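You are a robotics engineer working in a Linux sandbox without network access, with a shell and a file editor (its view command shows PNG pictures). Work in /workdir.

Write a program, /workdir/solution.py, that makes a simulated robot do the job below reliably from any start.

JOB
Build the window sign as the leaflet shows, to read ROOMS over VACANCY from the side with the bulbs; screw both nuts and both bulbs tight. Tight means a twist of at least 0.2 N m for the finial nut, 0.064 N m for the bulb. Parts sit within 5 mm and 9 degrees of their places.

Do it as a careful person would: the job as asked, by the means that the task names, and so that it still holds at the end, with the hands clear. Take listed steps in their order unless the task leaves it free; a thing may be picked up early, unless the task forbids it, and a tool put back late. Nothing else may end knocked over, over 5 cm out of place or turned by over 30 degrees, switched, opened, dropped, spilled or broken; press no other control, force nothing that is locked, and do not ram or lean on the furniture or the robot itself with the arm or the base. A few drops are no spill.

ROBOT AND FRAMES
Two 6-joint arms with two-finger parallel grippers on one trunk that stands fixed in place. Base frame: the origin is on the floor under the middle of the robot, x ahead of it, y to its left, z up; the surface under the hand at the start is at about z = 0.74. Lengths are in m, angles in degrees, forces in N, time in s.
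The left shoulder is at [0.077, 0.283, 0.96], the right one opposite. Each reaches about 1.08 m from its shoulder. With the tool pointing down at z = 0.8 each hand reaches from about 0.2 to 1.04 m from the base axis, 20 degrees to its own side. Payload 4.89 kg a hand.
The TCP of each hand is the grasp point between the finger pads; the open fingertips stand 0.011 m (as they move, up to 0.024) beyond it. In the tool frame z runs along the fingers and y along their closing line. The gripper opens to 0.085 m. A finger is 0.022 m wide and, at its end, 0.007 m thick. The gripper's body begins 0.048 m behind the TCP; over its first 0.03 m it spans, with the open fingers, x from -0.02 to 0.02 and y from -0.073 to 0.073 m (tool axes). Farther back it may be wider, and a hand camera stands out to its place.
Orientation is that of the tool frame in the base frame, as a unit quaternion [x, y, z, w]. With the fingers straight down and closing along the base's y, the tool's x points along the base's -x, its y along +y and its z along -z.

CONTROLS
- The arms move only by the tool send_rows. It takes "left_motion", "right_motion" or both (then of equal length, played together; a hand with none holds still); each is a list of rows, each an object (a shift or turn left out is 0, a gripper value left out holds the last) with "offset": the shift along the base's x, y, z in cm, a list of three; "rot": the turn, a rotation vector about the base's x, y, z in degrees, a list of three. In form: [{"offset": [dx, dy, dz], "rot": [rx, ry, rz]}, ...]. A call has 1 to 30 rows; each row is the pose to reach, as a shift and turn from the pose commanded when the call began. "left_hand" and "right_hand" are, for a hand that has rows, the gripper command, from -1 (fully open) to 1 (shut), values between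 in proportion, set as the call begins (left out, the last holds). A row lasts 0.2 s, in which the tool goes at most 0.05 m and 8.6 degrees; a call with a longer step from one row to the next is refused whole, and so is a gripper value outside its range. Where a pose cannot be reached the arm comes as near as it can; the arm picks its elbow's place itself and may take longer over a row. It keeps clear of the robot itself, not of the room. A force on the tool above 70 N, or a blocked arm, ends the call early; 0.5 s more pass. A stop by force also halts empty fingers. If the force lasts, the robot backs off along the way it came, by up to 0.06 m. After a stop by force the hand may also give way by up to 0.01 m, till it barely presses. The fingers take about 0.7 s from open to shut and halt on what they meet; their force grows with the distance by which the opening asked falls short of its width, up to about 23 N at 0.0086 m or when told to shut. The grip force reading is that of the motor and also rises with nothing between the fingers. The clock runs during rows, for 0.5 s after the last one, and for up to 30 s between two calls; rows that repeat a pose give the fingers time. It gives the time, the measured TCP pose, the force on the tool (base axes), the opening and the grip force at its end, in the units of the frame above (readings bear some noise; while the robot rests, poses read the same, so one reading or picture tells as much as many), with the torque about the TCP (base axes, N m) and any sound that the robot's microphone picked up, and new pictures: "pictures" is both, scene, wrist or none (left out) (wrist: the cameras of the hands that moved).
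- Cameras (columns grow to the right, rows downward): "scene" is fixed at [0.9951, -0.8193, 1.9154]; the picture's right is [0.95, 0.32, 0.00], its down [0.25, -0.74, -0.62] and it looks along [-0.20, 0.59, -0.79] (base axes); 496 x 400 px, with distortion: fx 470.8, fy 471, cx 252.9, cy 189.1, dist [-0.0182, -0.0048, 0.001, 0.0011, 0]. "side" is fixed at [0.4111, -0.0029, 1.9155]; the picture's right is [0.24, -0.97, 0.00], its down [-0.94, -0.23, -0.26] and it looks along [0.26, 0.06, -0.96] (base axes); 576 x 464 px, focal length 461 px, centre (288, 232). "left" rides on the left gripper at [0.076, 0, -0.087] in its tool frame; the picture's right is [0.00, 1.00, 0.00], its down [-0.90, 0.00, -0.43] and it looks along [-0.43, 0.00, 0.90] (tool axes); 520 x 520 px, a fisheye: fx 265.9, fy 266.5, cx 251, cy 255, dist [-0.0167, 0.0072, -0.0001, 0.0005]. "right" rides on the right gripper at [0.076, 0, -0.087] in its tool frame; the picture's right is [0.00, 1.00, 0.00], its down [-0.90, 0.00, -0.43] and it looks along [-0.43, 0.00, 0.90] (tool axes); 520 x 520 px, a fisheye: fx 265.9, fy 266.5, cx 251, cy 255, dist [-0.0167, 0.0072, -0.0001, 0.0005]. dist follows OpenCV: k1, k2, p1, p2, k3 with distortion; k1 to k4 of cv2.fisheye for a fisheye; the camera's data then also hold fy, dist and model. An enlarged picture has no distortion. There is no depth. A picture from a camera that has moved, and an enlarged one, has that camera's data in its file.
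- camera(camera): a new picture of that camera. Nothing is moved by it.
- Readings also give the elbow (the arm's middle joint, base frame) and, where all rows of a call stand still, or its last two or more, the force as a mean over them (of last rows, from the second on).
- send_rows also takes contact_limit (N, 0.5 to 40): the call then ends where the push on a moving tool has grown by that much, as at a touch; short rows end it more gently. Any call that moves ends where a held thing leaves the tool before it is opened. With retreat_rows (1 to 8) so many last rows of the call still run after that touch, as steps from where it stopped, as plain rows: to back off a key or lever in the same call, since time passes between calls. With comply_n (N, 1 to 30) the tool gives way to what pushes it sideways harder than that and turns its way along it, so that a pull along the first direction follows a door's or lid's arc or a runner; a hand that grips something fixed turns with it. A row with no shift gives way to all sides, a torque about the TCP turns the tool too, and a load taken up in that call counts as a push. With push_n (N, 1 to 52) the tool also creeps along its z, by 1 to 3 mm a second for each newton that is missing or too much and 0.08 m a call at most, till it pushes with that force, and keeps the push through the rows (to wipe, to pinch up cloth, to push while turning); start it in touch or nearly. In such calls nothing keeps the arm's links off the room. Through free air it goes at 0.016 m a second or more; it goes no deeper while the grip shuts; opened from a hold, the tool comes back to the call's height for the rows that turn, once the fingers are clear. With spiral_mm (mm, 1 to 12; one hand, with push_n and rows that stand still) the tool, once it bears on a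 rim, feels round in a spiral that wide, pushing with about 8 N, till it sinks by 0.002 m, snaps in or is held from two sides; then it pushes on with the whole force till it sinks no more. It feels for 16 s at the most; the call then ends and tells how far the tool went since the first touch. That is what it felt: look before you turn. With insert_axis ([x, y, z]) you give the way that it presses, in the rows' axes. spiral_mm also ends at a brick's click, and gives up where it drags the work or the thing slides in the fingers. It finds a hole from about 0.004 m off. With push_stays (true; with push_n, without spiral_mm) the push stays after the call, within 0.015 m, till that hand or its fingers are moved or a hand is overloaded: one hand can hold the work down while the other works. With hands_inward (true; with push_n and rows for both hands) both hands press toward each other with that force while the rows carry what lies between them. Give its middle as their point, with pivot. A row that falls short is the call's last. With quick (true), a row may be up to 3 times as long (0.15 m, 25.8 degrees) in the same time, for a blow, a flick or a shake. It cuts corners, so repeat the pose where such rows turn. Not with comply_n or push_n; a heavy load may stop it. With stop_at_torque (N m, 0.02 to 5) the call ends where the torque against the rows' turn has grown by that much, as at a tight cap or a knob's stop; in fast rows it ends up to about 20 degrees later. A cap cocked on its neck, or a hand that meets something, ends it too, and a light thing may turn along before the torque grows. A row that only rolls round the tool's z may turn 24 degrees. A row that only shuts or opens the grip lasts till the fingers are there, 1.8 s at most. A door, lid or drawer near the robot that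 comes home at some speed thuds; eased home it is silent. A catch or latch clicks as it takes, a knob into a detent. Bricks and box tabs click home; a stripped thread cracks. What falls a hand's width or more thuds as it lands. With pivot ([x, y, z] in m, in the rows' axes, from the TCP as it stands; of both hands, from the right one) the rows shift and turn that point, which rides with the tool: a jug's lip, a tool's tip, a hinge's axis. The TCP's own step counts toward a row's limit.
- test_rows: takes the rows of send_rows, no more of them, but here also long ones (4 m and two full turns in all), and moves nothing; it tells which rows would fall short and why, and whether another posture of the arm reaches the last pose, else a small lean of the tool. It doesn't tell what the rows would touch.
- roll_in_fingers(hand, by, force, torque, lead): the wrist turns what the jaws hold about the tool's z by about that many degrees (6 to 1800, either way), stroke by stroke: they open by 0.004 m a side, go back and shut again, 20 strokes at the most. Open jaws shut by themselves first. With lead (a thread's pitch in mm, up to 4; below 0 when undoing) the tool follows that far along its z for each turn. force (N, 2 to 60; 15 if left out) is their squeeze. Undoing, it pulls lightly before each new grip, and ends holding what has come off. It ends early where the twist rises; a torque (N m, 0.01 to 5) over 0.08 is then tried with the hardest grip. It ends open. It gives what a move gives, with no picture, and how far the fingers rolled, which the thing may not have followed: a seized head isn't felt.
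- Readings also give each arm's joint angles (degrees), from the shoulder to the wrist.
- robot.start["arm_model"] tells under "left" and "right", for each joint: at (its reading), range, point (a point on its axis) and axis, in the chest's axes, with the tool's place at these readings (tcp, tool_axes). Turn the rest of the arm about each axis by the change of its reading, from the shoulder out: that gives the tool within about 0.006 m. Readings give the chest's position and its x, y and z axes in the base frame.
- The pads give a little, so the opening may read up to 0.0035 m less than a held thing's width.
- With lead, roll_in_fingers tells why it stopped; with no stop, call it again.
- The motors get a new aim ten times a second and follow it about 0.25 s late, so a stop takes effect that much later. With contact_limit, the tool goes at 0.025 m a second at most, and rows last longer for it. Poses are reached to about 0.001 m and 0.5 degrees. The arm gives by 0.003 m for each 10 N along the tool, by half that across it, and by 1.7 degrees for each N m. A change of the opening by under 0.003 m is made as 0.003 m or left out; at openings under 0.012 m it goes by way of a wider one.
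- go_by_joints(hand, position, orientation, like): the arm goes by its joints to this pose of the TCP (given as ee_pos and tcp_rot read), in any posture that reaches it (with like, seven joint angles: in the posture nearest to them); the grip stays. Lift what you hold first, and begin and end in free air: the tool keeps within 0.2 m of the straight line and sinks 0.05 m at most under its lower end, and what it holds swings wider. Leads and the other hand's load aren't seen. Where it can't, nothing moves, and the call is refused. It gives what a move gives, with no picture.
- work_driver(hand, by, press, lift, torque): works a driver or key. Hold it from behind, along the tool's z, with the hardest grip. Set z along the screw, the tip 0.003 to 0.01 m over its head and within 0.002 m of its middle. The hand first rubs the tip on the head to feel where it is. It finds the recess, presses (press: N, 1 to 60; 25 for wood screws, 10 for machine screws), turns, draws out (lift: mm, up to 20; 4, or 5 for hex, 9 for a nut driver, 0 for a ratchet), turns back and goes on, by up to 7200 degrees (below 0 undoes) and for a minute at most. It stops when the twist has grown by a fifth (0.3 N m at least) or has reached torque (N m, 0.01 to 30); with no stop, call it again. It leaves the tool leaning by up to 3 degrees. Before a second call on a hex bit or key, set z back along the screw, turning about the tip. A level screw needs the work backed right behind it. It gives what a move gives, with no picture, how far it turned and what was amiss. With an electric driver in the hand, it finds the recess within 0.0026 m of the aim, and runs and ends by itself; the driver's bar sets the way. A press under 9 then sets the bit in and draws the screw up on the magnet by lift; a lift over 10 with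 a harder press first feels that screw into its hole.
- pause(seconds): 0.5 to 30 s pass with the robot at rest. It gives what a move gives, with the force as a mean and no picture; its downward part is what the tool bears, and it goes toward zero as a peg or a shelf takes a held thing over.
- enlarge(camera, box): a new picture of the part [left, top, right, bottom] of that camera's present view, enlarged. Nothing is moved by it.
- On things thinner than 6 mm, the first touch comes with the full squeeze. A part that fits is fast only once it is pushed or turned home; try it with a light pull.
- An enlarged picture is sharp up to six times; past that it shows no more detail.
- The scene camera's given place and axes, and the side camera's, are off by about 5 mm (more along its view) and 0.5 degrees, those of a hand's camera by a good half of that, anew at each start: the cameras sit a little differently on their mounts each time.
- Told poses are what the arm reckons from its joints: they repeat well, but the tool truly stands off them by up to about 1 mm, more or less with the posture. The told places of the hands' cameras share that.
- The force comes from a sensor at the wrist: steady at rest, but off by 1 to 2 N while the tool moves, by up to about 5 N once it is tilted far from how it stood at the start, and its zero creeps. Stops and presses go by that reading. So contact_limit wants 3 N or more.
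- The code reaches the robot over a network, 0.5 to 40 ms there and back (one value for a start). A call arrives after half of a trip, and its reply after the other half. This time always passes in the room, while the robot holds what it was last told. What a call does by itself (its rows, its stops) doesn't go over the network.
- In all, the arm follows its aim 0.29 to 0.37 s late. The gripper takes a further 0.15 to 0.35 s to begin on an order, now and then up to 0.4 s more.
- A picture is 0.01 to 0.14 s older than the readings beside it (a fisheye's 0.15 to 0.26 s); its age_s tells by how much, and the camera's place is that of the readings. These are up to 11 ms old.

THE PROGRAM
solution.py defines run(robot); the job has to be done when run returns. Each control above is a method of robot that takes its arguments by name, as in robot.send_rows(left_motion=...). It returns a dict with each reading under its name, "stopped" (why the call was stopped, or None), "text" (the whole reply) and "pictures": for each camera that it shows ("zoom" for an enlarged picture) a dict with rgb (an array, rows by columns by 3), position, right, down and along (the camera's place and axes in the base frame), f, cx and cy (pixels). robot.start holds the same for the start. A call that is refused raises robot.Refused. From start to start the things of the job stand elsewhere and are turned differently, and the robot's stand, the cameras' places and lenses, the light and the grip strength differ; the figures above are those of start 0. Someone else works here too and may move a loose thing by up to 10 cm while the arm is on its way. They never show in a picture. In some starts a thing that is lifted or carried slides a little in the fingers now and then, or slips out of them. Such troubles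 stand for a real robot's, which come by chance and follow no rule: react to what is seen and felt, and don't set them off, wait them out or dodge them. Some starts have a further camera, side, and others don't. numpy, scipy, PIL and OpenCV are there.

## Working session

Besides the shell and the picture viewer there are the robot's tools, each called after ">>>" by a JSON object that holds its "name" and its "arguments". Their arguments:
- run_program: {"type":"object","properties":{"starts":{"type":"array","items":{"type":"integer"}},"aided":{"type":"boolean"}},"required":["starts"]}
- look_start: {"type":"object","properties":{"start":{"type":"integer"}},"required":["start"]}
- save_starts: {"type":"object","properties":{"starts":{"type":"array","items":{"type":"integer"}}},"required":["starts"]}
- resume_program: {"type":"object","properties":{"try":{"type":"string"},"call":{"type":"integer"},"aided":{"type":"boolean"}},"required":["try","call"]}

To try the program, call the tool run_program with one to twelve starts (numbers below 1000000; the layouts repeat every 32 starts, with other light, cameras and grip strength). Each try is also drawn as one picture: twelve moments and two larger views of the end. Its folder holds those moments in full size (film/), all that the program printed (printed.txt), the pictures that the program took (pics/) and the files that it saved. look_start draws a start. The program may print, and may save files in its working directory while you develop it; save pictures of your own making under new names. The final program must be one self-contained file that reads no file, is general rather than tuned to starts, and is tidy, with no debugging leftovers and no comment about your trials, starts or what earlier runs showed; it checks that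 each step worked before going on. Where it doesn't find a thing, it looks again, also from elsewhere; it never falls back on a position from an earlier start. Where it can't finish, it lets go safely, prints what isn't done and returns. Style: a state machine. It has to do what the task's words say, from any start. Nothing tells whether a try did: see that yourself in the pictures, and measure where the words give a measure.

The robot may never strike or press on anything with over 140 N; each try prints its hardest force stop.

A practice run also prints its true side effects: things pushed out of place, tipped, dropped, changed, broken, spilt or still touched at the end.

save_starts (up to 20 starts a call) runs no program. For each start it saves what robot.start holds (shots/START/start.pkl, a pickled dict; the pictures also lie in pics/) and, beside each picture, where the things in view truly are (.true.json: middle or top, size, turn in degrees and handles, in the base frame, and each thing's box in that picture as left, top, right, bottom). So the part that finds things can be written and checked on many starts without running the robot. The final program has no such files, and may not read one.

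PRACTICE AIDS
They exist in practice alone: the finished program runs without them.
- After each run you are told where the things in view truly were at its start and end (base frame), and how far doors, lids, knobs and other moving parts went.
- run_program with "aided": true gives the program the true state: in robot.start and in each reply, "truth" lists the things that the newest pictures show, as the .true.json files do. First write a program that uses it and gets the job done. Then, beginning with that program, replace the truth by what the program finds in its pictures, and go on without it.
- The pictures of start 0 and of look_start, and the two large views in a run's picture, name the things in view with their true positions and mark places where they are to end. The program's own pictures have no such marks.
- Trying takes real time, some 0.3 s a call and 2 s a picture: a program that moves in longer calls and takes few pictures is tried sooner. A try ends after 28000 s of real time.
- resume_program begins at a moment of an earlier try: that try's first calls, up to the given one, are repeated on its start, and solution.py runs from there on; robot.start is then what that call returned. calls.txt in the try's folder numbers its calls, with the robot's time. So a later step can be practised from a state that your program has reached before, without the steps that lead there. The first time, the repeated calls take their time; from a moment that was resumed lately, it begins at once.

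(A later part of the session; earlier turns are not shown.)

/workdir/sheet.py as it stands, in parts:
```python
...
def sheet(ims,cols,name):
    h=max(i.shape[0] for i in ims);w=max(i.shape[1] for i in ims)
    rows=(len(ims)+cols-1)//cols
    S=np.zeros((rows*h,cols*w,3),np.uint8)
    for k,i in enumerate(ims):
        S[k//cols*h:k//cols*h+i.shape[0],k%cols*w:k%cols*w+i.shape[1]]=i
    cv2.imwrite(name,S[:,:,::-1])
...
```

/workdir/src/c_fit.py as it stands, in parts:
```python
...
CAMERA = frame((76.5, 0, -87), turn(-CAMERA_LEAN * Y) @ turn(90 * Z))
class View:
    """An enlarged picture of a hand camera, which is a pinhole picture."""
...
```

```bash
cd /workdir; cat dv.py tr.py sheet.py; cat dev/lib.py dev/e12.py
```

```text
import glob,pickle,sys,time
exec(''.join(open(f).read() for f in sorted(glob.glob('/workdir/src/*.py'))))
from sheet import sheet
np.set_printoptions(precision=2,suppress=True,linewidth=170)
def overlay(view,items,others=None,up=1):
    im=cv2.resize(view.rgb.astype(np.uint8),None,fx=up,fy=up,interpolation=cv2.INTER_CUBIC)
    for shape,pose in items:
        t=Trace(shape,pose,view,others,0.5)
        for p,o,f in zip(t.pixels,t.offset,t.found):
            q=np.round((p+.5)*up-.5).astype(int);im[q[1],q[0]]=(0,255,0) if abs(o)<t.slack and f>.3 else (255,0,255)
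            if up>1: im[q[1]+1,q[0]]=im[q[1],q[0]+1]=im[q[1],q[0]]
    return im
def rest(x,y,yaw,z=0): return frame((x,y,TABLE+z),turn(yaw*Z))
import json,os
def loadpic(f):
    d=json.load(open(f[:-4]+'.json'));d['rgb']=cv2.imread(f)[:,:,::-1].copy();return d
import json,glob,numpy as np
def truth(s):
    T=[]
    for f in sorted(glob.glob(f'shots/{s}/pics/*.true.json')):
        for t in json.load(open(f))['things']:
            if not any(u['name']==t['name'] and np.allclose(u['centre'],t['centre'],atol=.002) for u in T): T.append(t)
    return sorted(T,key=lambda t:t['name'])
if __name__=='__main__':
  for s in range(16):
    print(s,len(truth(s)),'; '.join(f"{t['name'].replace('letter ','').replace(' tile','')} {t['centre'][0]:.3f},{t['centre'][1]:.3f},{t['centre'][2]:.3f} {t['yaw']:.0f}/{t['tilt']}" for t in truth(s)))
import pickle,sys,cv2,numpy as np
def sheet(ims,cols,name):
    h=max(i.shape[0] for i in ims);w=max(i.shape[1] for i in ims)
    rows=(len(ims)+cols-1)//cols
    S=np.zeros((rows*h,cols*w,3),np.uint8)
    for k,i in enumerate(ims):
        S[k//cols*h:k//cols*h+i.shape[0],k%cols*w:k%cols*w+i.shape[1]]=i
    cv2.imwrite(name,S[:,:,::-1])
if __name__=='__main__':
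    ims=[]
    for s in range(16):
        d=pickle.load(open(f'shots/{s}/start.pkl','rb'))
        print(s,{c:(p['rgb'].shape,np.round(p['position'],2).tolist(),p['f']) for c,p in d['pictures'].items() if c in('scene','side','left')})
        i=d['pictures']['scene']['rgb'].copy();cv2.putText(i,str(s),(5,20),0,.7,(255,255,0),2);ims.append(i)
    sheet(ims[:8],4,'/tmp/a.png');sheet(ims[8:],4,'/tmp/b.png')
import pickle
np.set_printoptions(precision=2,suppress=True,linewidth=170)
def rest(x,y,yaw,z=0): return frame((x,y,TABLE+z),turn(yaw*Z))
def say(arm,tag=''):
    r=arm.readings
    print(f"[{tag}] t={r['time_s']} pos={arm.pose[:3,3]} w={arm.width:.1f} gf={r[arm.name+'_grasp_force']} F={arm.reading('force')} M={np.round(arm.reading('moment'),3).tolist()} stopped={r['stopped']}")
def txt(arm):
    print('   TEXT:',' | '.join(l for l in arm.readings['text'].split('\n') if not l.startswith(('left_','right_','chest','time_s')))[:900])
def calibrate(arm,foot,ends=(1,)):
    vs=[]
    for yaw,slant,x in ((0,25,182),(80,25,182),(-80,25,182),(160,15,182),(0,20,-100)):
        P=carry(foot,(x*ends[0],0,50));pose=arm.watching(P,330,yaw,slant)
        if arm.solve(pose) is None: print('skip',yaw);continue
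        arm.move(pose,rest=3);vs.append(arm.look(P,90))
    foot,arm.mount,q=fit_mount(foot,CAMERA,vs,None)
    print('cal',foot[:3,3],heading(foot[:3,0]),q,arm.mount[:3,3]-CAMERA[:3,3])
    return foot
def locate(arm,kind,guess,give=RESTING,yaws=(0,70)):
    S=SHAPES[kind];P=carry(guess,S.middle);vs=[]
    for yaw in yaws:
        arm.move(arm.watching(P,300,yaw,15),rest=3);vs.append(arm.look(carry(guess,S.hull)))
    pose,q=fit(S,guess,vs,give=give);print(kind,pose[:3,3],turn_of(pose),round(q,2));return pose
def inhand(arm,kind,grasp,give=FREE):
    S=SHAPES[kind];g=arm.pose@grasp;v=arm.look(carry(g,S.hull));p,q=fit(S,g,[v],give=give,axes=arm.pose[:3,:3])
    print('   tool-reading',v.tool[:3,3]-arm.pose[:3,3],turn_of(v.tool@inverse(arm.pose)));d=inverse(v.tool)@p;print('inhand',kind,carry(d,S.middle)-carry(grasp,S.middle),turn_of(d@inverse(grasp)),round(q,2));return d
def up(arm,z=960):
    p=arm.aim.copy();p[2,3]=max(z,p[2,3]);arm.move(p)
def txt(arm):
    print('   TEXT:',' | '.join(l for l in arm.readings['text'].split('\n') if not l.startswith(('left_','right_','chest','time_s','right joints','left joints')))[:600])
def refoot(arm,foot,P,others=None,yaws=(0,70)):
    vs=[]
    for yaw in yaws:
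        arm.move(arm.watching(P,300,yaw,15),rest=3);vs.append(arm.look(P,70))
    f,q=fit(SHAPES['foot'],foot,vs,others,give=(5,5,.2,.01,.01,1));print('foot',f[:3,3],round(heading(f[:3,0]),2),round(q,2));return f
def resumed(robot,s=0):
    st=pickle.load(open(f'/workdir/shots/{s}/start.pkl','rb'))
    for k in st:
        if k not in robot.start or k=='pictures': robot.start[k]=st[k]
    readings=dict(robot.start);return readings,*[Arm(robot,n,readings) for n in('left','right')]
def settle(arm,goal,tol=.12,n=6):
    for k in range(n):
        arm.move(goal,rest=3);e=turn_of(arm.pose@inverse(goal));d=arm.pose[:3,3]-goal[:3,3]
        if abs(e[2])<tol and length(d[:2])<.3:break
        arm.move(shifted(goal,4*Z)@frame(rot=turn(1.5*Z)))
    print('  settle',k,d,e)
def transfer(arm,kind,guess,grasp_of,opening,foot,seat,entry,P,others=None,give=(3,.2,3,.3,3,.3),tol=1):
    S=SHAPES[kind];b=locate(arm,kind,guess);pick=grasp_of(b)
    if arm.solve(pick) is None or abs(arm.solve(pick)[1])>120: pick=pick@frame(rot=turn(180*Z))
    grasp=inverse(pick)@b
    arm.move(shifted(pick,150*Z),width=opening);arm.move(shifted(pick,30*Z));arm.move(pick,rest=2,contact_limit=8);say(arm,'at')
    arm.grip(0);say(arm,'shut');grasp=inverse(arm.pose)@b
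    arm.move(shifted(pick,200*Z),rest=2);say(arm,'lifted')
    grasp=inhand(arm,kind,grasp,give=give)
    goal=foot@seat@inverse(grasp)
    if kind in('nut','pillar'):
        goal=frame(rot=tool_rotation(90*(kind=='pillar')*0+90));goal[:3,3]=(foot@seat)[:3,3]-goal[:3,:3]@grasp[:3,3]
        if kind=='pillar':
            goal=frame(rot=tool_rotation(90*arm.side));goal[:3,3]=(foot@seat)[:3,3]-goal[:3,:3]@grasp[:3,3]
    print('  ik',arm.solve(goal)[:2])
    arm.move(shifted(goal,np.array([0,0,max(entry+40,980-goal[2,3])])));arm.move(shifted(goal,(entry+8)*Z),rest=3)
    g2=inhand(arm,kind,grasp,give=give)
    v=arm.look(carry(foot,P),60)
    f2,q=fit(SHAPES['foot'],foot,[v],Solids.join([S.solids.moved(arm.pose@g2)]+(others or [])),give=(1,1,.1,.01,.01,.05));print('  foot',f2[:3,3]-foot[:3,3],round(q,2))
    settle(arm,shifted(goal,(entry+3)*Z),tol)
    arm.move(shifted(goal,-3*Z),step=3,contact_limit=5);say(arm,'in');print('  short of seat',(arm.pose@g2)[:3,3]-(foot@seat)[:3,3])
    arm.call('pause',seconds=.6);say(arm,'paused');arm.look(carry(foot,P),60)
    return g2
def leave(arm,opening):
    arm.grip(opening);txt(arm);up(arm,990)

def settle(arm,goal,tol=.12,n=8):
    for k in range(n):
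        if k: arm.move(shifted(goal,4*Z)@frame(rot=turn(1.5*Z)))
        arm.move(goal,rest=3);e=turn_of(arm.pose@inverse(goal));d=arm.pose[:3,3]-goal[:3,3]
        if abs(e[2])<tol and length(d[:2])<.4:break
    print('  settle',k,d,e)
def transfer(arm,kind,guess,grasp_of,opening,foot,seat,entry,P,others=None,give=(3,.2,3,.3,3,.3),tol=1,spin=None,over=-3):
    S=SHAPES[kind];b=locate(arm,kind,guess,yaws=(0,-40*arm.side));pick=grasp_of(b)
    if arm.solve(pick) is None or abs(arm.solve(pick)[1])>120: pick=pick@frame(rot=turn(180*Z))
    print(' ik',arm.solve(pick)[:2])
    arm.move(shifted(pick,120*Z),width=opening);arm.move(shifted(pick,30*Z));arm.move(pick,rest=2,contact_limit=8);say(arm,'at')
    arm.grip(0);say(arm,'shut');grasp=inverse(arm.pose)@b
    arm.move(shifted(pick,140*Z),rest=2);say(arm,'lifted')
    grasp=inhand(arm,kind,grasp,give=give)
    goal=foot@seat@inverse(grasp)
    if spin is not None:
        rot=turn((spin-yaw_and_lean(pick)[0])*Z)@pick[:3,:3];goal=frame((foot@seat)[:3,3]-rot@grasp[:3,3],rot)
    print('  ik',arm.solve(goal)[:2])
    arm.move(shifted(goal,np.array([0,0,max(entry+30,60)])));arm.move(shifted(goal,(entry+8)*Z),rest=3)
    g2=inhand(arm,kind,grasp,give=give)
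    v=arm.look(carry(foot,P),60)
    f2,q=fit(SHAPES['foot'],foot,[v],Solids.join([S.solids.moved(arm.pose@g2)]+(others or [])),give=(1,1,.1,.01,.01,.05));print('  foot',f2[:3,3]-foot[:3,3],round(q,2))
    goal=shifted(goal,((foot@seat)[:3,3]-(goal@g2)[:3,3])*(1,1,0))
    settle(arm,shifted(goal,(entry+3)*Z),tol)
    arm.move(shifted(goal,over*Z),step=2,contact_limit=5);say(arm,'in');print('  short of seat',(arm.pose@g2)[:3,3]-(foot@seat)[:3,3])
    arm.call('pause',seconds=.6);say(arm,'paused');arm.look(carry(foot,P),60)
    return g2
import time
def run(robot):
    readings=dict(robot.start);arms=[Arm(robot,n,readings) for n in('left','right')]
    out=[]
    orig=View.__init__
    def init(self,picture,mount,width):
        orig(self,picture,mount,width);self.raw=(picture,width)
    View.__init__=init
    space=Space([],TABLE+270)
    def watch(arm,points,toward,distance,margin):
        t=time.process_time()
        for cost,pose in space.viewpoints(arm,points,toward,distance):
            way=space.route(arm,pose)
            if way is not None:
                t=time.process_time()-t;s=arm.follow(way+[pose]*2)
                v=arm.look(points,margin);print(arm.name,points.mean(0),round(cost),v.eye,yaw_and_lean(pose),length(v.tool[:3,3]-pose[:3,3]).round(1),s,round(t,2));return v
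        print('none',points)
    for arm,other in (arms,arms[::-1]):
        other.move(frame((400,560*other.side,1100),DOWN));s=arm.side
        for x,y,toward in ((600,480,(-.4,0,1)),(900,480,(-.5,0,1)),(900,150,(-.5,0,1)),(600,150,(-.4,0,1)),(600,150,(.3,.3,1)),(900,150,(0,.3,1)),(900,480,(0,-.3,1)),(600,480,(.3,-.3,1))):
            v=watch(arm,np.array([[x,y*s,TABLE]]),np.multiply(toward,(1,s,1)),450,225);out.append((arm.name,)+v.raw)
    pickle.dump(out,open('survey.pkl','wb'))
```

```bash
cd /workdir; sed -i 's/((600,480,(-.4,0,1)),(900,480,(-.5,0,1)),(900,150,(-.5,0,1)),(600,150,(-.4,0,1)),(600,150,(.3,.3,1)),(900,150,(0,.3,1)),(900,480,(0,-.3,1)),(600,480,(.3,-.3,1)))/((630,480,(-.4,0,1)),(900,480,(-.5,0,1)),(900,150,(-.5,0,1)),(630,150,(-.4,0,1)),(610,150,(.3,.3,1)),(900,150,(0,.3,1)),(900,480,(0,-.3,1)),(610,480,(.3,-.3,1)))/; s/;print(arm.name,points.mean(0).*;return v/;return v/' dev/e12.py; cat src/*.py dev/lib.py dev/e12.py > solution.py; tail -22 solution.py | head -18; python tr.py | head -3
```

```text
import time
def run(robot):
    readings=dict(robot.start);arms=[Arm(robot,n,readings) for n in('left','right')]
    out=[]
    orig=View.__init__
    def init(self,picture,mount,width):
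        orig(self,picture,mount,width);self.raw=(picture,width)
    View.__init__=init
    space=Space([],TABLE+270)
    def watch(arm,points,toward,distance,margin):
        t=time.process_time()
        for cost,pose in space.viewpoints(arm,points,toward,distance):
            way=space.route(arm,pose)
            if way is not None:
                t=time.process_time()-t;s=arm.follow(way+[pose]*2)
                v=arm.look(points,margin);return v
        print('none',points)
    for arm,other in (arms,arms[::-1]):
0 16 bulb 0.637,-0.055,0.752 144/93; bulb 0.648,-0.243,0.752 -174/93; finial nut 0.873,-0.076,0.754 146/0; finial nut 0.929,-0.144,0.754 90/0; a 0.652,0.193,0.772 -178/0; a 0.898,0.071,0.772 47/0; c 0.547,0.409,0.772 -43/0; c 0.691,0.332,0.772 15/0; n 0.694,0.534,0.772 112/0; v 0.889,0.152,0.772 -180/0; y 0.893,0.348,0.772 38/0; pillar 0.892,0.019,0.773 -93/0; pillar 0.676,0.075,0.773 -4/0; rooms board 0.846,-0.365,0.786 -71/0; sign foot 0.770,0.009,0.803 -91/0; top rail 0.531,-0.043,0.750 -86/0
1 16 bulb 0.860,-0.412,0.752 91/90; bulb 0.789,-0.313,0.752 41/93; finial nut 0.537,-0.220,0.754 28/0; finial nut 0.580,-0.295,0.754 -173/0; a 0.912,0.205,0.772 -165/0; a 0.686,0.373,0.772 -175/0; c 0.763,0.540,0.772 -171/0; c 0.506,0.093,0.772 -66/0; n 0.555,0.302,0.772 -110/0; v 0.858,0.446,0.772 94/0; y 0.913,0.481,0.772 -78/0; pillar 0.533,-0.344,0.773 -147/0; pillar 0.702,-0.229,0.773 -152/0; rooms board 0.885,-0.224,0.786 -116/0; sign foot 0.735,0.077,0.803 -89/0; top rail 0.603,0.013,0.750 -80/0
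2 16 bulb 0.479,-0.425,0.752 -136/93; bulb 0.540,-0.364,0.752 8/93; finial nut 0.478,-0.069,0.754 41/0; finial nut 0.885,-0.127,0.754 71/0; a 0.766,0.026,0.772 108/0; a 0.870,0.013,0.772 160/0; c 0.835,0.299,0.772 -176/0; c 0.499,0.265,0.772 -70/0; n 0.498,0.331,0.772 7/0; v 0.662,0.315,0.772 -166/0; y 0.778,0.159,0.772 -1/0; pillar 0.482,-0.260,0.773 117/0; pillar 0.598,-0.326,0.773 -147/0; rooms board 0.814,-0.398,0.786 -97/0; sign foot 0.660,-0.083,0.803 88/0; top rail 0.541,-0.051,0.750 -92/0
```

>>> {"name": "run_program", "arguments": {"starts": [33,34,35,36,37,38,39,40]}}

```text
start 33: the program ran to its end; ended at 96 s after 42 calls; force stops 0; side effects: none; picture: runs/017_start33/film.png
truly, at the start (base frame, m): sign foot middle [0.735, 0.077, 0.803], turned -89.0 degrees; letter v tile middle [0.858, 0.446, 0.772], turned 94.0 degrees; letter a tile middle [0.912, 0.205, 0.772], turned -165.0 degrees; letter c tile middle [0.763, 0.54, 0.772], turned -171.0 degrees; letter a tile middle [0.686, 0.373, 0.772], turned -175.0 degrees; letter n tile middle [0.555, 0.302, 0.772], turned -110.0 degrees; letter c tile middle [0.506, 0.093, 0.772], turned -66.0 degrees; letter y tile middle [0.913, 0.481, 0.772], turned -78.0 degrees; top rail middle [0.603, 0.013, 0.75], turned -80.0 degrees; rooms board middle [0.885, -0.224, 0.786], turned -116.0 degrees; pillar middle [0.533, -0.344, 0.773], turned -147.0 degrees; pillar middle [0.702, -0.229, 0.773], turned -152.0 degrees; finial nut middle [0.537, -0.22, 0.754], turned 28.0 degrees; bulb middle [0.86, -0.412, 0.752], turned 91.0 degrees; finial nut middle [0.58, -0.295, 0.754], turned -173.0 degrees; bulb middle [0.789, -0.313, 0.752], turned 41.0 degrees
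truly, at the end (base frame, m): sign foot middle [0.735, 0.077, 0.803], turned -89.0 degrees; letter v tile middle [0.858, 0.446, 0.772], turned 94.0 degrees; letter a tile middle [0.912, 0.205, 0.772], turned -165.0 degrees; letter c tile middle [0.763, 0.54, 0.772], turned -171.0 degrees; letter a tile middle [0.686, 0.373, 0.772], turned -175.0 degrees; letter n tile middle [0.555, 0.302, 0.772], turned -110.0 degrees; letter c tile middle [0.506, 0.093, 0.772], turned -66.0 degrees; letter y tile middle [0.913, 0.481, 0.772], turned -78.0 degrees; top rail middle [0.603, 0.013, 0.75], turned -80.0 degrees; rooms board middle [0.885, -0.224, 0.786], turned -116.0 degrees; pillar middle [0.533, -0.344, 0.773], turned -147.0 degrees; pillar middle [0.702, -0.229, 0.773], turned -152.0 degrees; finial nut middle [0.537, -0.22, 0.754], turned 28.0 degrees; bulb middle [0.86, -0.412, 0.752], turned 91.0 degrees; finial nut middle [0.58, -0.295, 0.754], turned -173.0 degrees; bulb middle [0.789, -0.313, 0.752], turned 41.0 degrees

start 34: the program ran to its end; ended at 93 s after 42 calls; force stops 0; side effects: none; picture: runs/017_start34/film.png
truly, at the start (base frame, m): sign foot middle [0.66, -0.083, 0.803], turned 88.0 degrees; letter v tile middle [0.662, 0.315, 0.772], turned -166.0 degrees; letter a tile middle [0.766, 0.026, 0.772], turned 108.0 degrees; letter c tile middle [0.835, 0.299, 0.772], turned -176.0 degrees; letter a tile middle [0.87, 0.013, 0.772], turned 160.0 degrees; letter n tile middle [0.498, 0.331, 0.772], turned 7.0 degrees; letter c tile middle [0.499, 0.265, 0.772], turned -70.0 degrees; letter y tile middle [0.778, 0.159, 0.772], turned -1.0 degrees; top rail middle [0.541, -0.051, 0.75], turned -92.0 degrees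; rooms board middle [0.814, -0.398, 0.786], turned -97.0 degrees; pillar middle [0.482, -0.26, 0.773], turned 117.0 degrees; pillar middle [0.598, -0.326, 0.773], turned -147.0 degrees; finial nut middle [0.478, -0.069, 0.754], turned 41.0 degrees; bulb middle [0.479, -0.425, 0.752], turned -136.0 degrees; finial nut middle [0.885, -0.127, 0.754], turned 71.0 degrees; bulb middle [0.54, -0.364, 0.752], turned 8.0 degrees
truly, at the end (base frame, m): sign foot middle [0.66, -0.083, 0.803], turned 88.0 degrees; letter v tile middle [0.662, 0.315, 0.772], turned -166.0 degrees; letter a tile middle [0.766, 0.026, 0.772], turned 108.0 degrees; letter c tile middle [0.835, 0.299, 0.772], turned -176.0 degrees; letter a tile middle [0.87, 0.013, 0.772], turned 160.0 degrees; letter n tile middle [0.498, 0.331, 0.772], turned 7.0 degrees; letter c tile middle [0.499, 0.265, 0.772], turned -70.0 degrees; letter y tile middle [0.778, 0.159, 0.772], turned -1.0 degrees; top rail middle [0.541, -0.051, 0.75], turned -92.0 degrees; rooms board middle [0.814, -0.398, 0.786], turned -97.0 degrees; pillar middle [0.482, -0.26, 0.773], turned 117.0 degrees; pillar middle [0.598, -0.326, 0.773], turned -147.0 degrees; finial nut middle [0.478, -0.069, 0.754], turned 41.0 degrees; bulb middle [0.479, -0.425, 0.752], turned -136.0 degrees; finial nut middle [0.885, -0.127, 0.754], turned 71.0 degrees; bulb middle [0.54, -0.364, 0.752], turned 8.0 degrees

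start 35: the program ran to its end; ended at 95 s after 42 calls; force stops 0; side effects: none; picture: runs/017_start35/film.png
truly, at the start (base frame, m): sign foot middle [0.793, -0.078, 0.803], turned -94.0 degrees; letter v tile middle [0.842, 0.404, 0.772], turned 125.0 degrees; letter a tile middle [0.69, 0.193, 0.772], turned -9.0 degrees; letter c tile middle [0.683, 0.24, 0.772], turned 157.0 degrees; letter a tile middle [0.963, 0.069, 0.772], turned -135.0 degrees; letter n tile middle [0.86, 0.317, 0.772], turned -90.0 degrees; letter c tile middle [0.899, 0.106, 0.772], turned 112.0 degrees; letter y tile middle [0.699, 0.354, 0.772], turned 164.0 degrees; top rail middle [0.541, -0.17, 0.75], turned 90.0 degrees; rooms board middle [0.822, -0.421, 0.786], turned -96.0 degrees; pillar middle [0.904, -0.369, 0.773], turned 158.0 degrees; pillar middle [0.609, -0.392, 0.773], turned -25.0 degrees; finial nut middle [0.659, -0.146, 0.754], turned -66.0 degrees; bulb middle [0.625, -0.212, 0.752], turned 106.0 degrees; finial nut middle [0.667, -0.01, 0.754], turned -58.0 degrees; bulb middle [0.716, -0.384, 0.752], turned -175.0 degrees
truly, at the end (base frame, m): sign foot middle [0.793, -0.078, 0.803], turned -94.0 degrees; letter v tile middle [0.842, 0.404, 0.772], turned 125.0 degrees; letter a tile middle [0.69, 0.193, 0.772], turned -9.0 degrees; letter c tile middle [0.683, 0.24, 0.772], turned 157.0 degrees; letter a tile middle [0.963, 0.069, 0.772], turned -135.0 degrees; letter n tile middle [0.86, 0.317, 0.772], turned -90.0 degrees; letter c tile middle [0.899, 0.106, 0.772], turned 112.0 degrees; letter y tile middle [0.699, 0.354, 0.772], turned 164.0 degrees; top rail middle [0.541, -0.17, 0.75], turned 90.0 degrees; rooms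 board middle [0.822, -0.421, 0.786], turned -96.0 degrees; pillar middle [0.904, -0.369, 0.773], turned 158.0 degrees; pillar middle [0.609, -0.392, 0.773], turned -25.0 degrees; finial nut middle [0.659, -0.146, 0.754], turned -66.0 degrees; bulb middle [0.625, -0.212, 0.752], turned 106.0 degrees; finial nut middle [0.667, -0.01, 0.754], turned -58.0 degrees; bulb middle [0.716, -0.384, 0.752], turned -175.0 degrees

start 36: the program ran to its end; ended at 94 s after 42 calls; force stops 0; side effects: none; picture: runs/017_start36/film.png
truly, at the start (base frame, m): sign foot middle [0.771, 0.01, 0.803], turned -90.0 degrees; letter v tile middle [0.878, 0.211, 0.772], turned 12.0 degrees; letter a tile middle [0.53, 0.308, 0.772], turned 162.0 degrees; letter c tile middle [0.671, 0.134, 0.772], turned 18.0 degrees; letter a tile middle [0.706, 0.524, 0.772], turned -18.0 degrees; letter n tile middle [0.627, 0.555, 0.772], turned -26.0 degrees; letter c tile middle [0.908, 0.442, 0.772], turned 163.0 degrees; letter y tile middle [0.603, 0.156, 0.772], turned -179.0 degrees; top rail middle [0.533, 0.049, 0.75], turned -87.0 degrees; rooms board middle [0.869, -0.347, 0.786], turned -104.0 degrees; pillar middle [0.524, -0.422, 0.773], turned 174.0 degrees; pillar middle [0.569, -0.252, 0.773], turned 135.0 degrees; finial nut middle [0.63, -0.301, 0.754], turned -46.0 degrees; bulb middle [0.712, -0.563, 0.752], turned 50.0 degrees; finial nut middle [0.578, -0.314, 0.754], turned 104.0 degrees; bulb middle [0.774, -0.287, 0.752], turned 148.0 degrees
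truly, at the end (base frame, m): sign foot middle [0.771, 0.01, 0.803], turned -90.0 degrees; letter v tile middle [0.878, 0.211, 0.772], turned 12.0 degrees; letter a tile middle [0.53, 0.308, 0.772], turned 162.0 degrees; letter c tile middle [0.671, 0.134, 0.772], turned 18.0 degrees; letter a tile middle [0.706, 0.524, 0.772], turned -18.0 degrees; letter n tile middle [0.627, 0.555, 0.772], turned -26.0 degrees; letter c tile middle [0.908, 0.442, 0.772], turned 163.0 degrees; letter y tile middle [0.603, 0.156, 0.772], turned -179.0 degrees; top rail middle [0.533, 0.049, 0.75], turned -87.0 degrees; rooms board middle [0.869, -0.347, 0.786], turned -104.0 degrees; pillar middle [0.524, -0.422, 0.773], turned 174.0 degrees; pillar middle [0.569, -0.252, 0.773], turned 135.0 degrees; finial nut middle [0.63, -0.301, 0.754], turned -46.0 degrees; bulb middle [0.712, -0.563, 0.752], turned 50.0 degrees; finial nut middle [0.578, -0.314, 0.754], turned 104.0 degrees; bulb middle [0.774, -0.287, 0.752], turned 148.0 degrees

start 37: the program ran to its end; ended at 96 s after 42 calls; force stops 0; side effects: none; picture: runs/017_start37/film.png
truly, at the start (base frame, m): sign foot middle [0.768, 0.06, 0.803], turned -90.0 degrees; letter v tile middle [0.603, 0.257, 0.772], turned -87.0 degrees; letter a tile middle [0.639, 0.135, 0.772], turned -105.0 degrees; letter c tile middle [0.534, 0.414, 0.772], turned 137.0 degrees; letter a tile middle [0.918, 0.157, 0.772], turned -102.0 degrees; letter n tile middle [0.684, 0.538, 0.772], turned 158.0 degrees; letter c tile middle [0.868, 0.363, 0.772], turned 124.0 degrees; letter y tile middle [0.918, 0.225, 0.772], turned -180.0 degrees; top rail middle [0.535, -0.026, 0.75], turned 86.0 degrees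; rooms board middle [0.881, -0.229, 0.786], turned -98.0 degrees; pillar middle [0.969, -0.347, 0.773], turned 63.0 degrees; pillar middle [0.915, -0.057, 0.773], turned 151.0 degrees; finial nut middle [0.632, -0.182, 0.754], turned 71.0 degrees; bulb middle [0.654, -0.426, 0.752], turned -103.0 degrees; finial nut middle [0.598, -0.445, 0.754], turned 4.0 degrees; bulb middle [0.617, -0.014, 0.752], turned -54.0 degrees
truly, at the end (base frame, m): sign foot middle [0.768, 0.06, 0.803], turned -90.0 degrees; letter v tile middle [0.603, 0.257, 0.772], turned -87.0 degrees; letter a tile middle [0.639, 0.135, 0.772], turned -105.0 degrees; letter c tile middle [0.534, 0.414, 0.772], turned 137.0 degrees; letter a tile middle [0.918, 0.157, 0.772], turned -102.0 degrees; letter n tile middle [0.684, 0.538, 0.772], turned 158.0 degrees; letter c tile middle [0.868, 0.363, 0.772], turned 124.0 degrees; letter y tile middle [0.918, 0.225, 0.772], turned -180.0 degrees; top rail middle [0.535, -0.026, 0.75], turned 86.0 degrees; rooms board middle [0.881, -0.229, 0.786], turned -98.0 degrees; pillar middle [0.969, -0.347, 0.773], turned 63.0 degrees; pillar middle [0.915, -0.057, 0.773], turned 151.0 degrees; finial nut middle [0.632, -0.182, 0.754], turned 71.0 degrees; bulb middle [0.654, -0.426, 0.752], turned -103.0 degrees; finial nut middle [0.598, -0.445, 0.754], turned 4.0 degrees; bulb middle [0.617, -0.014, 0.752], turned -54.0 degrees

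start 38: the program ran to its end; ended at 94 s after 42 calls; force stops 0; side effects: none; picture: runs/017_start38/film.png
truly, at the start (base frame, m): sign foot middle [0.839, -0.058, 0.803], turned -93.0 degrees; letter v tile middle [0.727, 0.167, 0.772], turned 22.0 degrees; letter a tile middle [0.738, 0.042, 0.772], turned 127.0 degrees; letter c tile middle [0.596, 0.342, 0.772], turned 46.0 degrees; letter a tile middle [0.719, 0.443, 0.772], turned -120.0 degrees; letter n tile middle [0.747, 0.329, 0.772], turned 129.0 degrees; letter c tile middle [0.677, 0.044, 0.772], turned -85.0 degrees; letter y tile middle [0.582, 0.459, 0.772], turned 163.0 degrees; top rail middle [0.601, -0.09, 0.75], turned -91.0 degrees; rooms board middle [0.869, -0.43, 0.786], turned -86.0 degrees; pillar middle [0.668, -0.195, 0.773], turned -41.0 degrees; pillar middle [0.581, -0.385, 0.773], turned -116.0 degrees; finial nut middle [0.708, -0.313, 0.754], turned -136.0 degrees; bulb middle [0.614, -0.523, 0.752], turned -69.0 degrees; finial nut middle [1.041, -0.315, 0.754], turned -55.0 degrees; bulb middle [0.656, -0.38, 0.752], turned -153.0 degrees
truly, at the end (base frame, m): sign foot middle [0.839, -0.058, 0.803], turned -93.0 degrees; letter v tile middle [0.727, 0.167, 0.772], turned 22.0 degrees; letter a tile middle [0.738, 0.042, 0.772], turned 127.0 degrees; letter c tile middle [0.596, 0.342, 0.772], turned 46.0 degrees; letter a tile middle [0.719, 0.443, 0.772], turned -120.0 degrees; letter n tile middle [0.747, 0.329, 0.772], turned 129.0 degrees; letter c tile middle [0.677, 0.044, 0.772], turned -85.0 degrees; letter y tile middle [0.582, 0.459, 0.772], turned 163.0 degrees; top rail middle [0.601, -0.09, 0.75], turned -91.0 degrees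; rooms board middle [0.869, -0.43, 0.786], turned -86.0 degrees; pillar middle [0.668, -0.195, 0.773], turned -41.0 degrees; pillar middle [0.581, -0.385, 0.773], turned -116.0 degrees; finial nut middle [0.708, -0.313, 0.754], turned -136.0 degrees; bulb middle [0.614, -0.523, 0.752], turned -69.0 degrees; finial nut middle [1.041, -0.315, 0.754], turned -55.0 degrees; bulb middle [0.656, -0.38, 0.752], turned -153.0 degrees

start 39: the program ran to its end; ended at 95 s after 42 calls; force stops 0; side effects: none; picture: runs/017_start39/film.png
truly, at the start (base frame, m): sign foot middle [0.822, -0.061, 0.803], turned -90.0 degrees; letter v tile middle [0.922, -0.039, 0.772], turned -52.0 degrees; letter a tile middle [0.942, 0.147, 0.772], turned 92.0 degrees; letter c tile middle [0.941, 0.255, 0.772], turned -2.0 degrees; letter a tile middle [1.018, 0.216, 0.772], turned 127.0 degrees; letter n tile middle [0.581, 0.276, 0.772], turned 34.0 degrees; letter c tile middle [0.705, 0.142, 0.772], turned 23.0 degrees; letter y tile middle [0.606, 0.458, 0.772], turned 104.0 degrees; top rail middle [0.609, -0.094, 0.75], turned -92.0 degrees; rooms board middle [0.839, -0.411, 0.786], turned -76.0 degrees; pillar middle [0.942, -0.327, 0.773], turned -117.0 degrees; pillar middle [0.937, -0.256, 0.773], turned -82.0 degrees; finial nut middle [0.71, -0.028, 0.754], turned -149.0 degrees; bulb middle [0.685, -0.506, 0.752], turned -173.0 degrees; finial nut middle [0.93, -0.197, 0.754], turned 18.0 degrees; bulb middle [0.674, -0.231, 0.752], turned -170.0 degrees
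truly, at the end (base frame, m): sign foot middle [0.822, -0.061, 0.803], turned -90.0 degrees; letter v tile middle [0.922, -0.039, 0.772], turned -52.0 degrees; letter a tile middle [0.942, 0.147, 0.772], turned 92.0 degrees; letter c tile middle [0.941, 0.255, 0.772], turned -2.0 degrees; letter a tile middle [1.018, 0.216, 0.772], turned 127.0 degrees; letter n tile middle [0.581, 0.276, 0.772], turned 34.0 degrees; letter c tile middle [0.705, 0.142, 0.772], turned 23.0 degrees; letter y tile middle [0.606, 0.458, 0.772], turned 104.0 degrees; top rail middle [0.609, -0.094, 0.75], turned -92.0 degrees; rooms board middle [0.839, -0.411, 0.786], turned -76.0 degrees; pillar middle [0.942, -0.327, 0.773], turned -117.0 degrees; pillar middle [0.937, -0.256, 0.773], turned -82.0 degrees; finial nut middle [0.71, -0.028, 0.754], turned -149.0 degrees; bulb middle [0.685, -0.506, 0.752], turned -173.0 degrees; finial nut middle [0.93, -0.197, 0.754], turned 18.0 degrees; bulb middle [0.674, -0.231, 0.752], turned -170.0 degrees

start 40: the program ran to its end; ended at 93 s after 42 calls; force stops 0; side effects: none; picture: runs/017_start40/film.png
truly, at the start (base frame, m): sign foot middle [0.808, -0.136, 0.803], turned -91.0 degrees; letter v tile middle [0.604, -0.077, 0.772], turned -118.0 degrees; letter a tile middle [0.679, 0.303, 0.772], turned -75.0 degrees; letter c tile middle [0.689, 0.194, 0.772], turned -10.0 degrees; letter a tile middle [0.865, 0.294, 0.772], turned -79.0 degrees; letter n tile middle [0.536, 0.307, 0.772], turned -7.0 degrees; letter c tile middle [0.896, 0.193, 0.772], turned 67.0 degrees; letter y tile middle [0.662, 0.409, 0.772], turned 16.0 degrees; top rail middle [0.539, -0.123, 0.75], turned -93.0 degrees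; rooms board middle [0.94, -0.5, 0.786], turned -106.0 degrees; pillar middle [0.598, -0.161, 0.773], turned -177.0 degrees; pillar middle [0.596, -0.36, 0.773], turned 115.0 degrees; finial nut middle [0.655, -0.629, 0.754], turned 47.0 degrees; bulb middle [0.694, -0.322, 0.752], turned -38.0 degrees; finial nut middle [0.518, -0.359, 0.754], turned -6.0 degrees; bulb middle [0.823, -0.453, 0.752], turned -147.0 degrees
truly, at the end (base frame, m): sign foot middle [0.808, -0.136, 0.803], turned -91.0 degrees; letter v tile middle [0.604, -0.077, 0.772], turned -118.0 degrees; letter a tile middle [0.679, 0.303, 0.772], turned -75.0 degrees; letter c tile middle [0.689, 0.194, 0.772], turned -10.0 degrees; letter a tile middle [0.865, 0.294, 0.772], turned -79.0 degrees; letter n tile middle [0.536, 0.307, 0.772], turned -7.0 degrees; letter c tile middle [0.896, 0.193, 0.772], turned 67.0 degrees; letter y tile middle [0.662, 0.409, 0.772], turned 16.0 degrees; top rail middle [0.539, -0.123, 0.75], turned -93.0 degrees; rooms board middle [0.94, -0.5, 0.786], turned -106.0 degrees; pillar middle [0.598, -0.161, 0.773], turned -177.0 degrees; pillar middle [0.596, -0.36, 0.773], turned 115.0 degrees; finial nut middle [0.655, -0.629, 0.754], turned 47.0 degrees; bulb middle [0.694, -0.322, 0.752], turned -38.0 degrees; finial nut middle [0.518, -0.359, 0.754], turned -6.0 degrees; bulb middle [0.823, -0.453, 0.752], turned -147.0 degrees
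```

```bash
cd /workdir; cat > dev/sv.py <<'E'
from dv import *
def survey(s):
    f=sorted(glob.glob(f'/workdir/runs/*_start{s}/survey.pkl'))[-1]
    return [(n,View(p,CAMERA,w)) for n,p,w in pickle.load(open(f,'rb'))]
E
python - <<'E'
exec(open('dev/sv.py').read())
vs=survey(39)
print([v.rgb.shape for n,v in vs][:2],[round(v.focal) for n,v in vs])
sheet([cv2.resize(v.rgb.astype(np.uint8),(480,480),interpolation=cv2.INTER_AREA) for n,v in vs],4,'/tmp/a.png')
E
```

```text
[(520, 520, 3), (520, 520, 3)] [376, 376, 376, 375, 378, 376, 377, 376, 377, 377, 377, 377, 377, 376, 377, 377]
```

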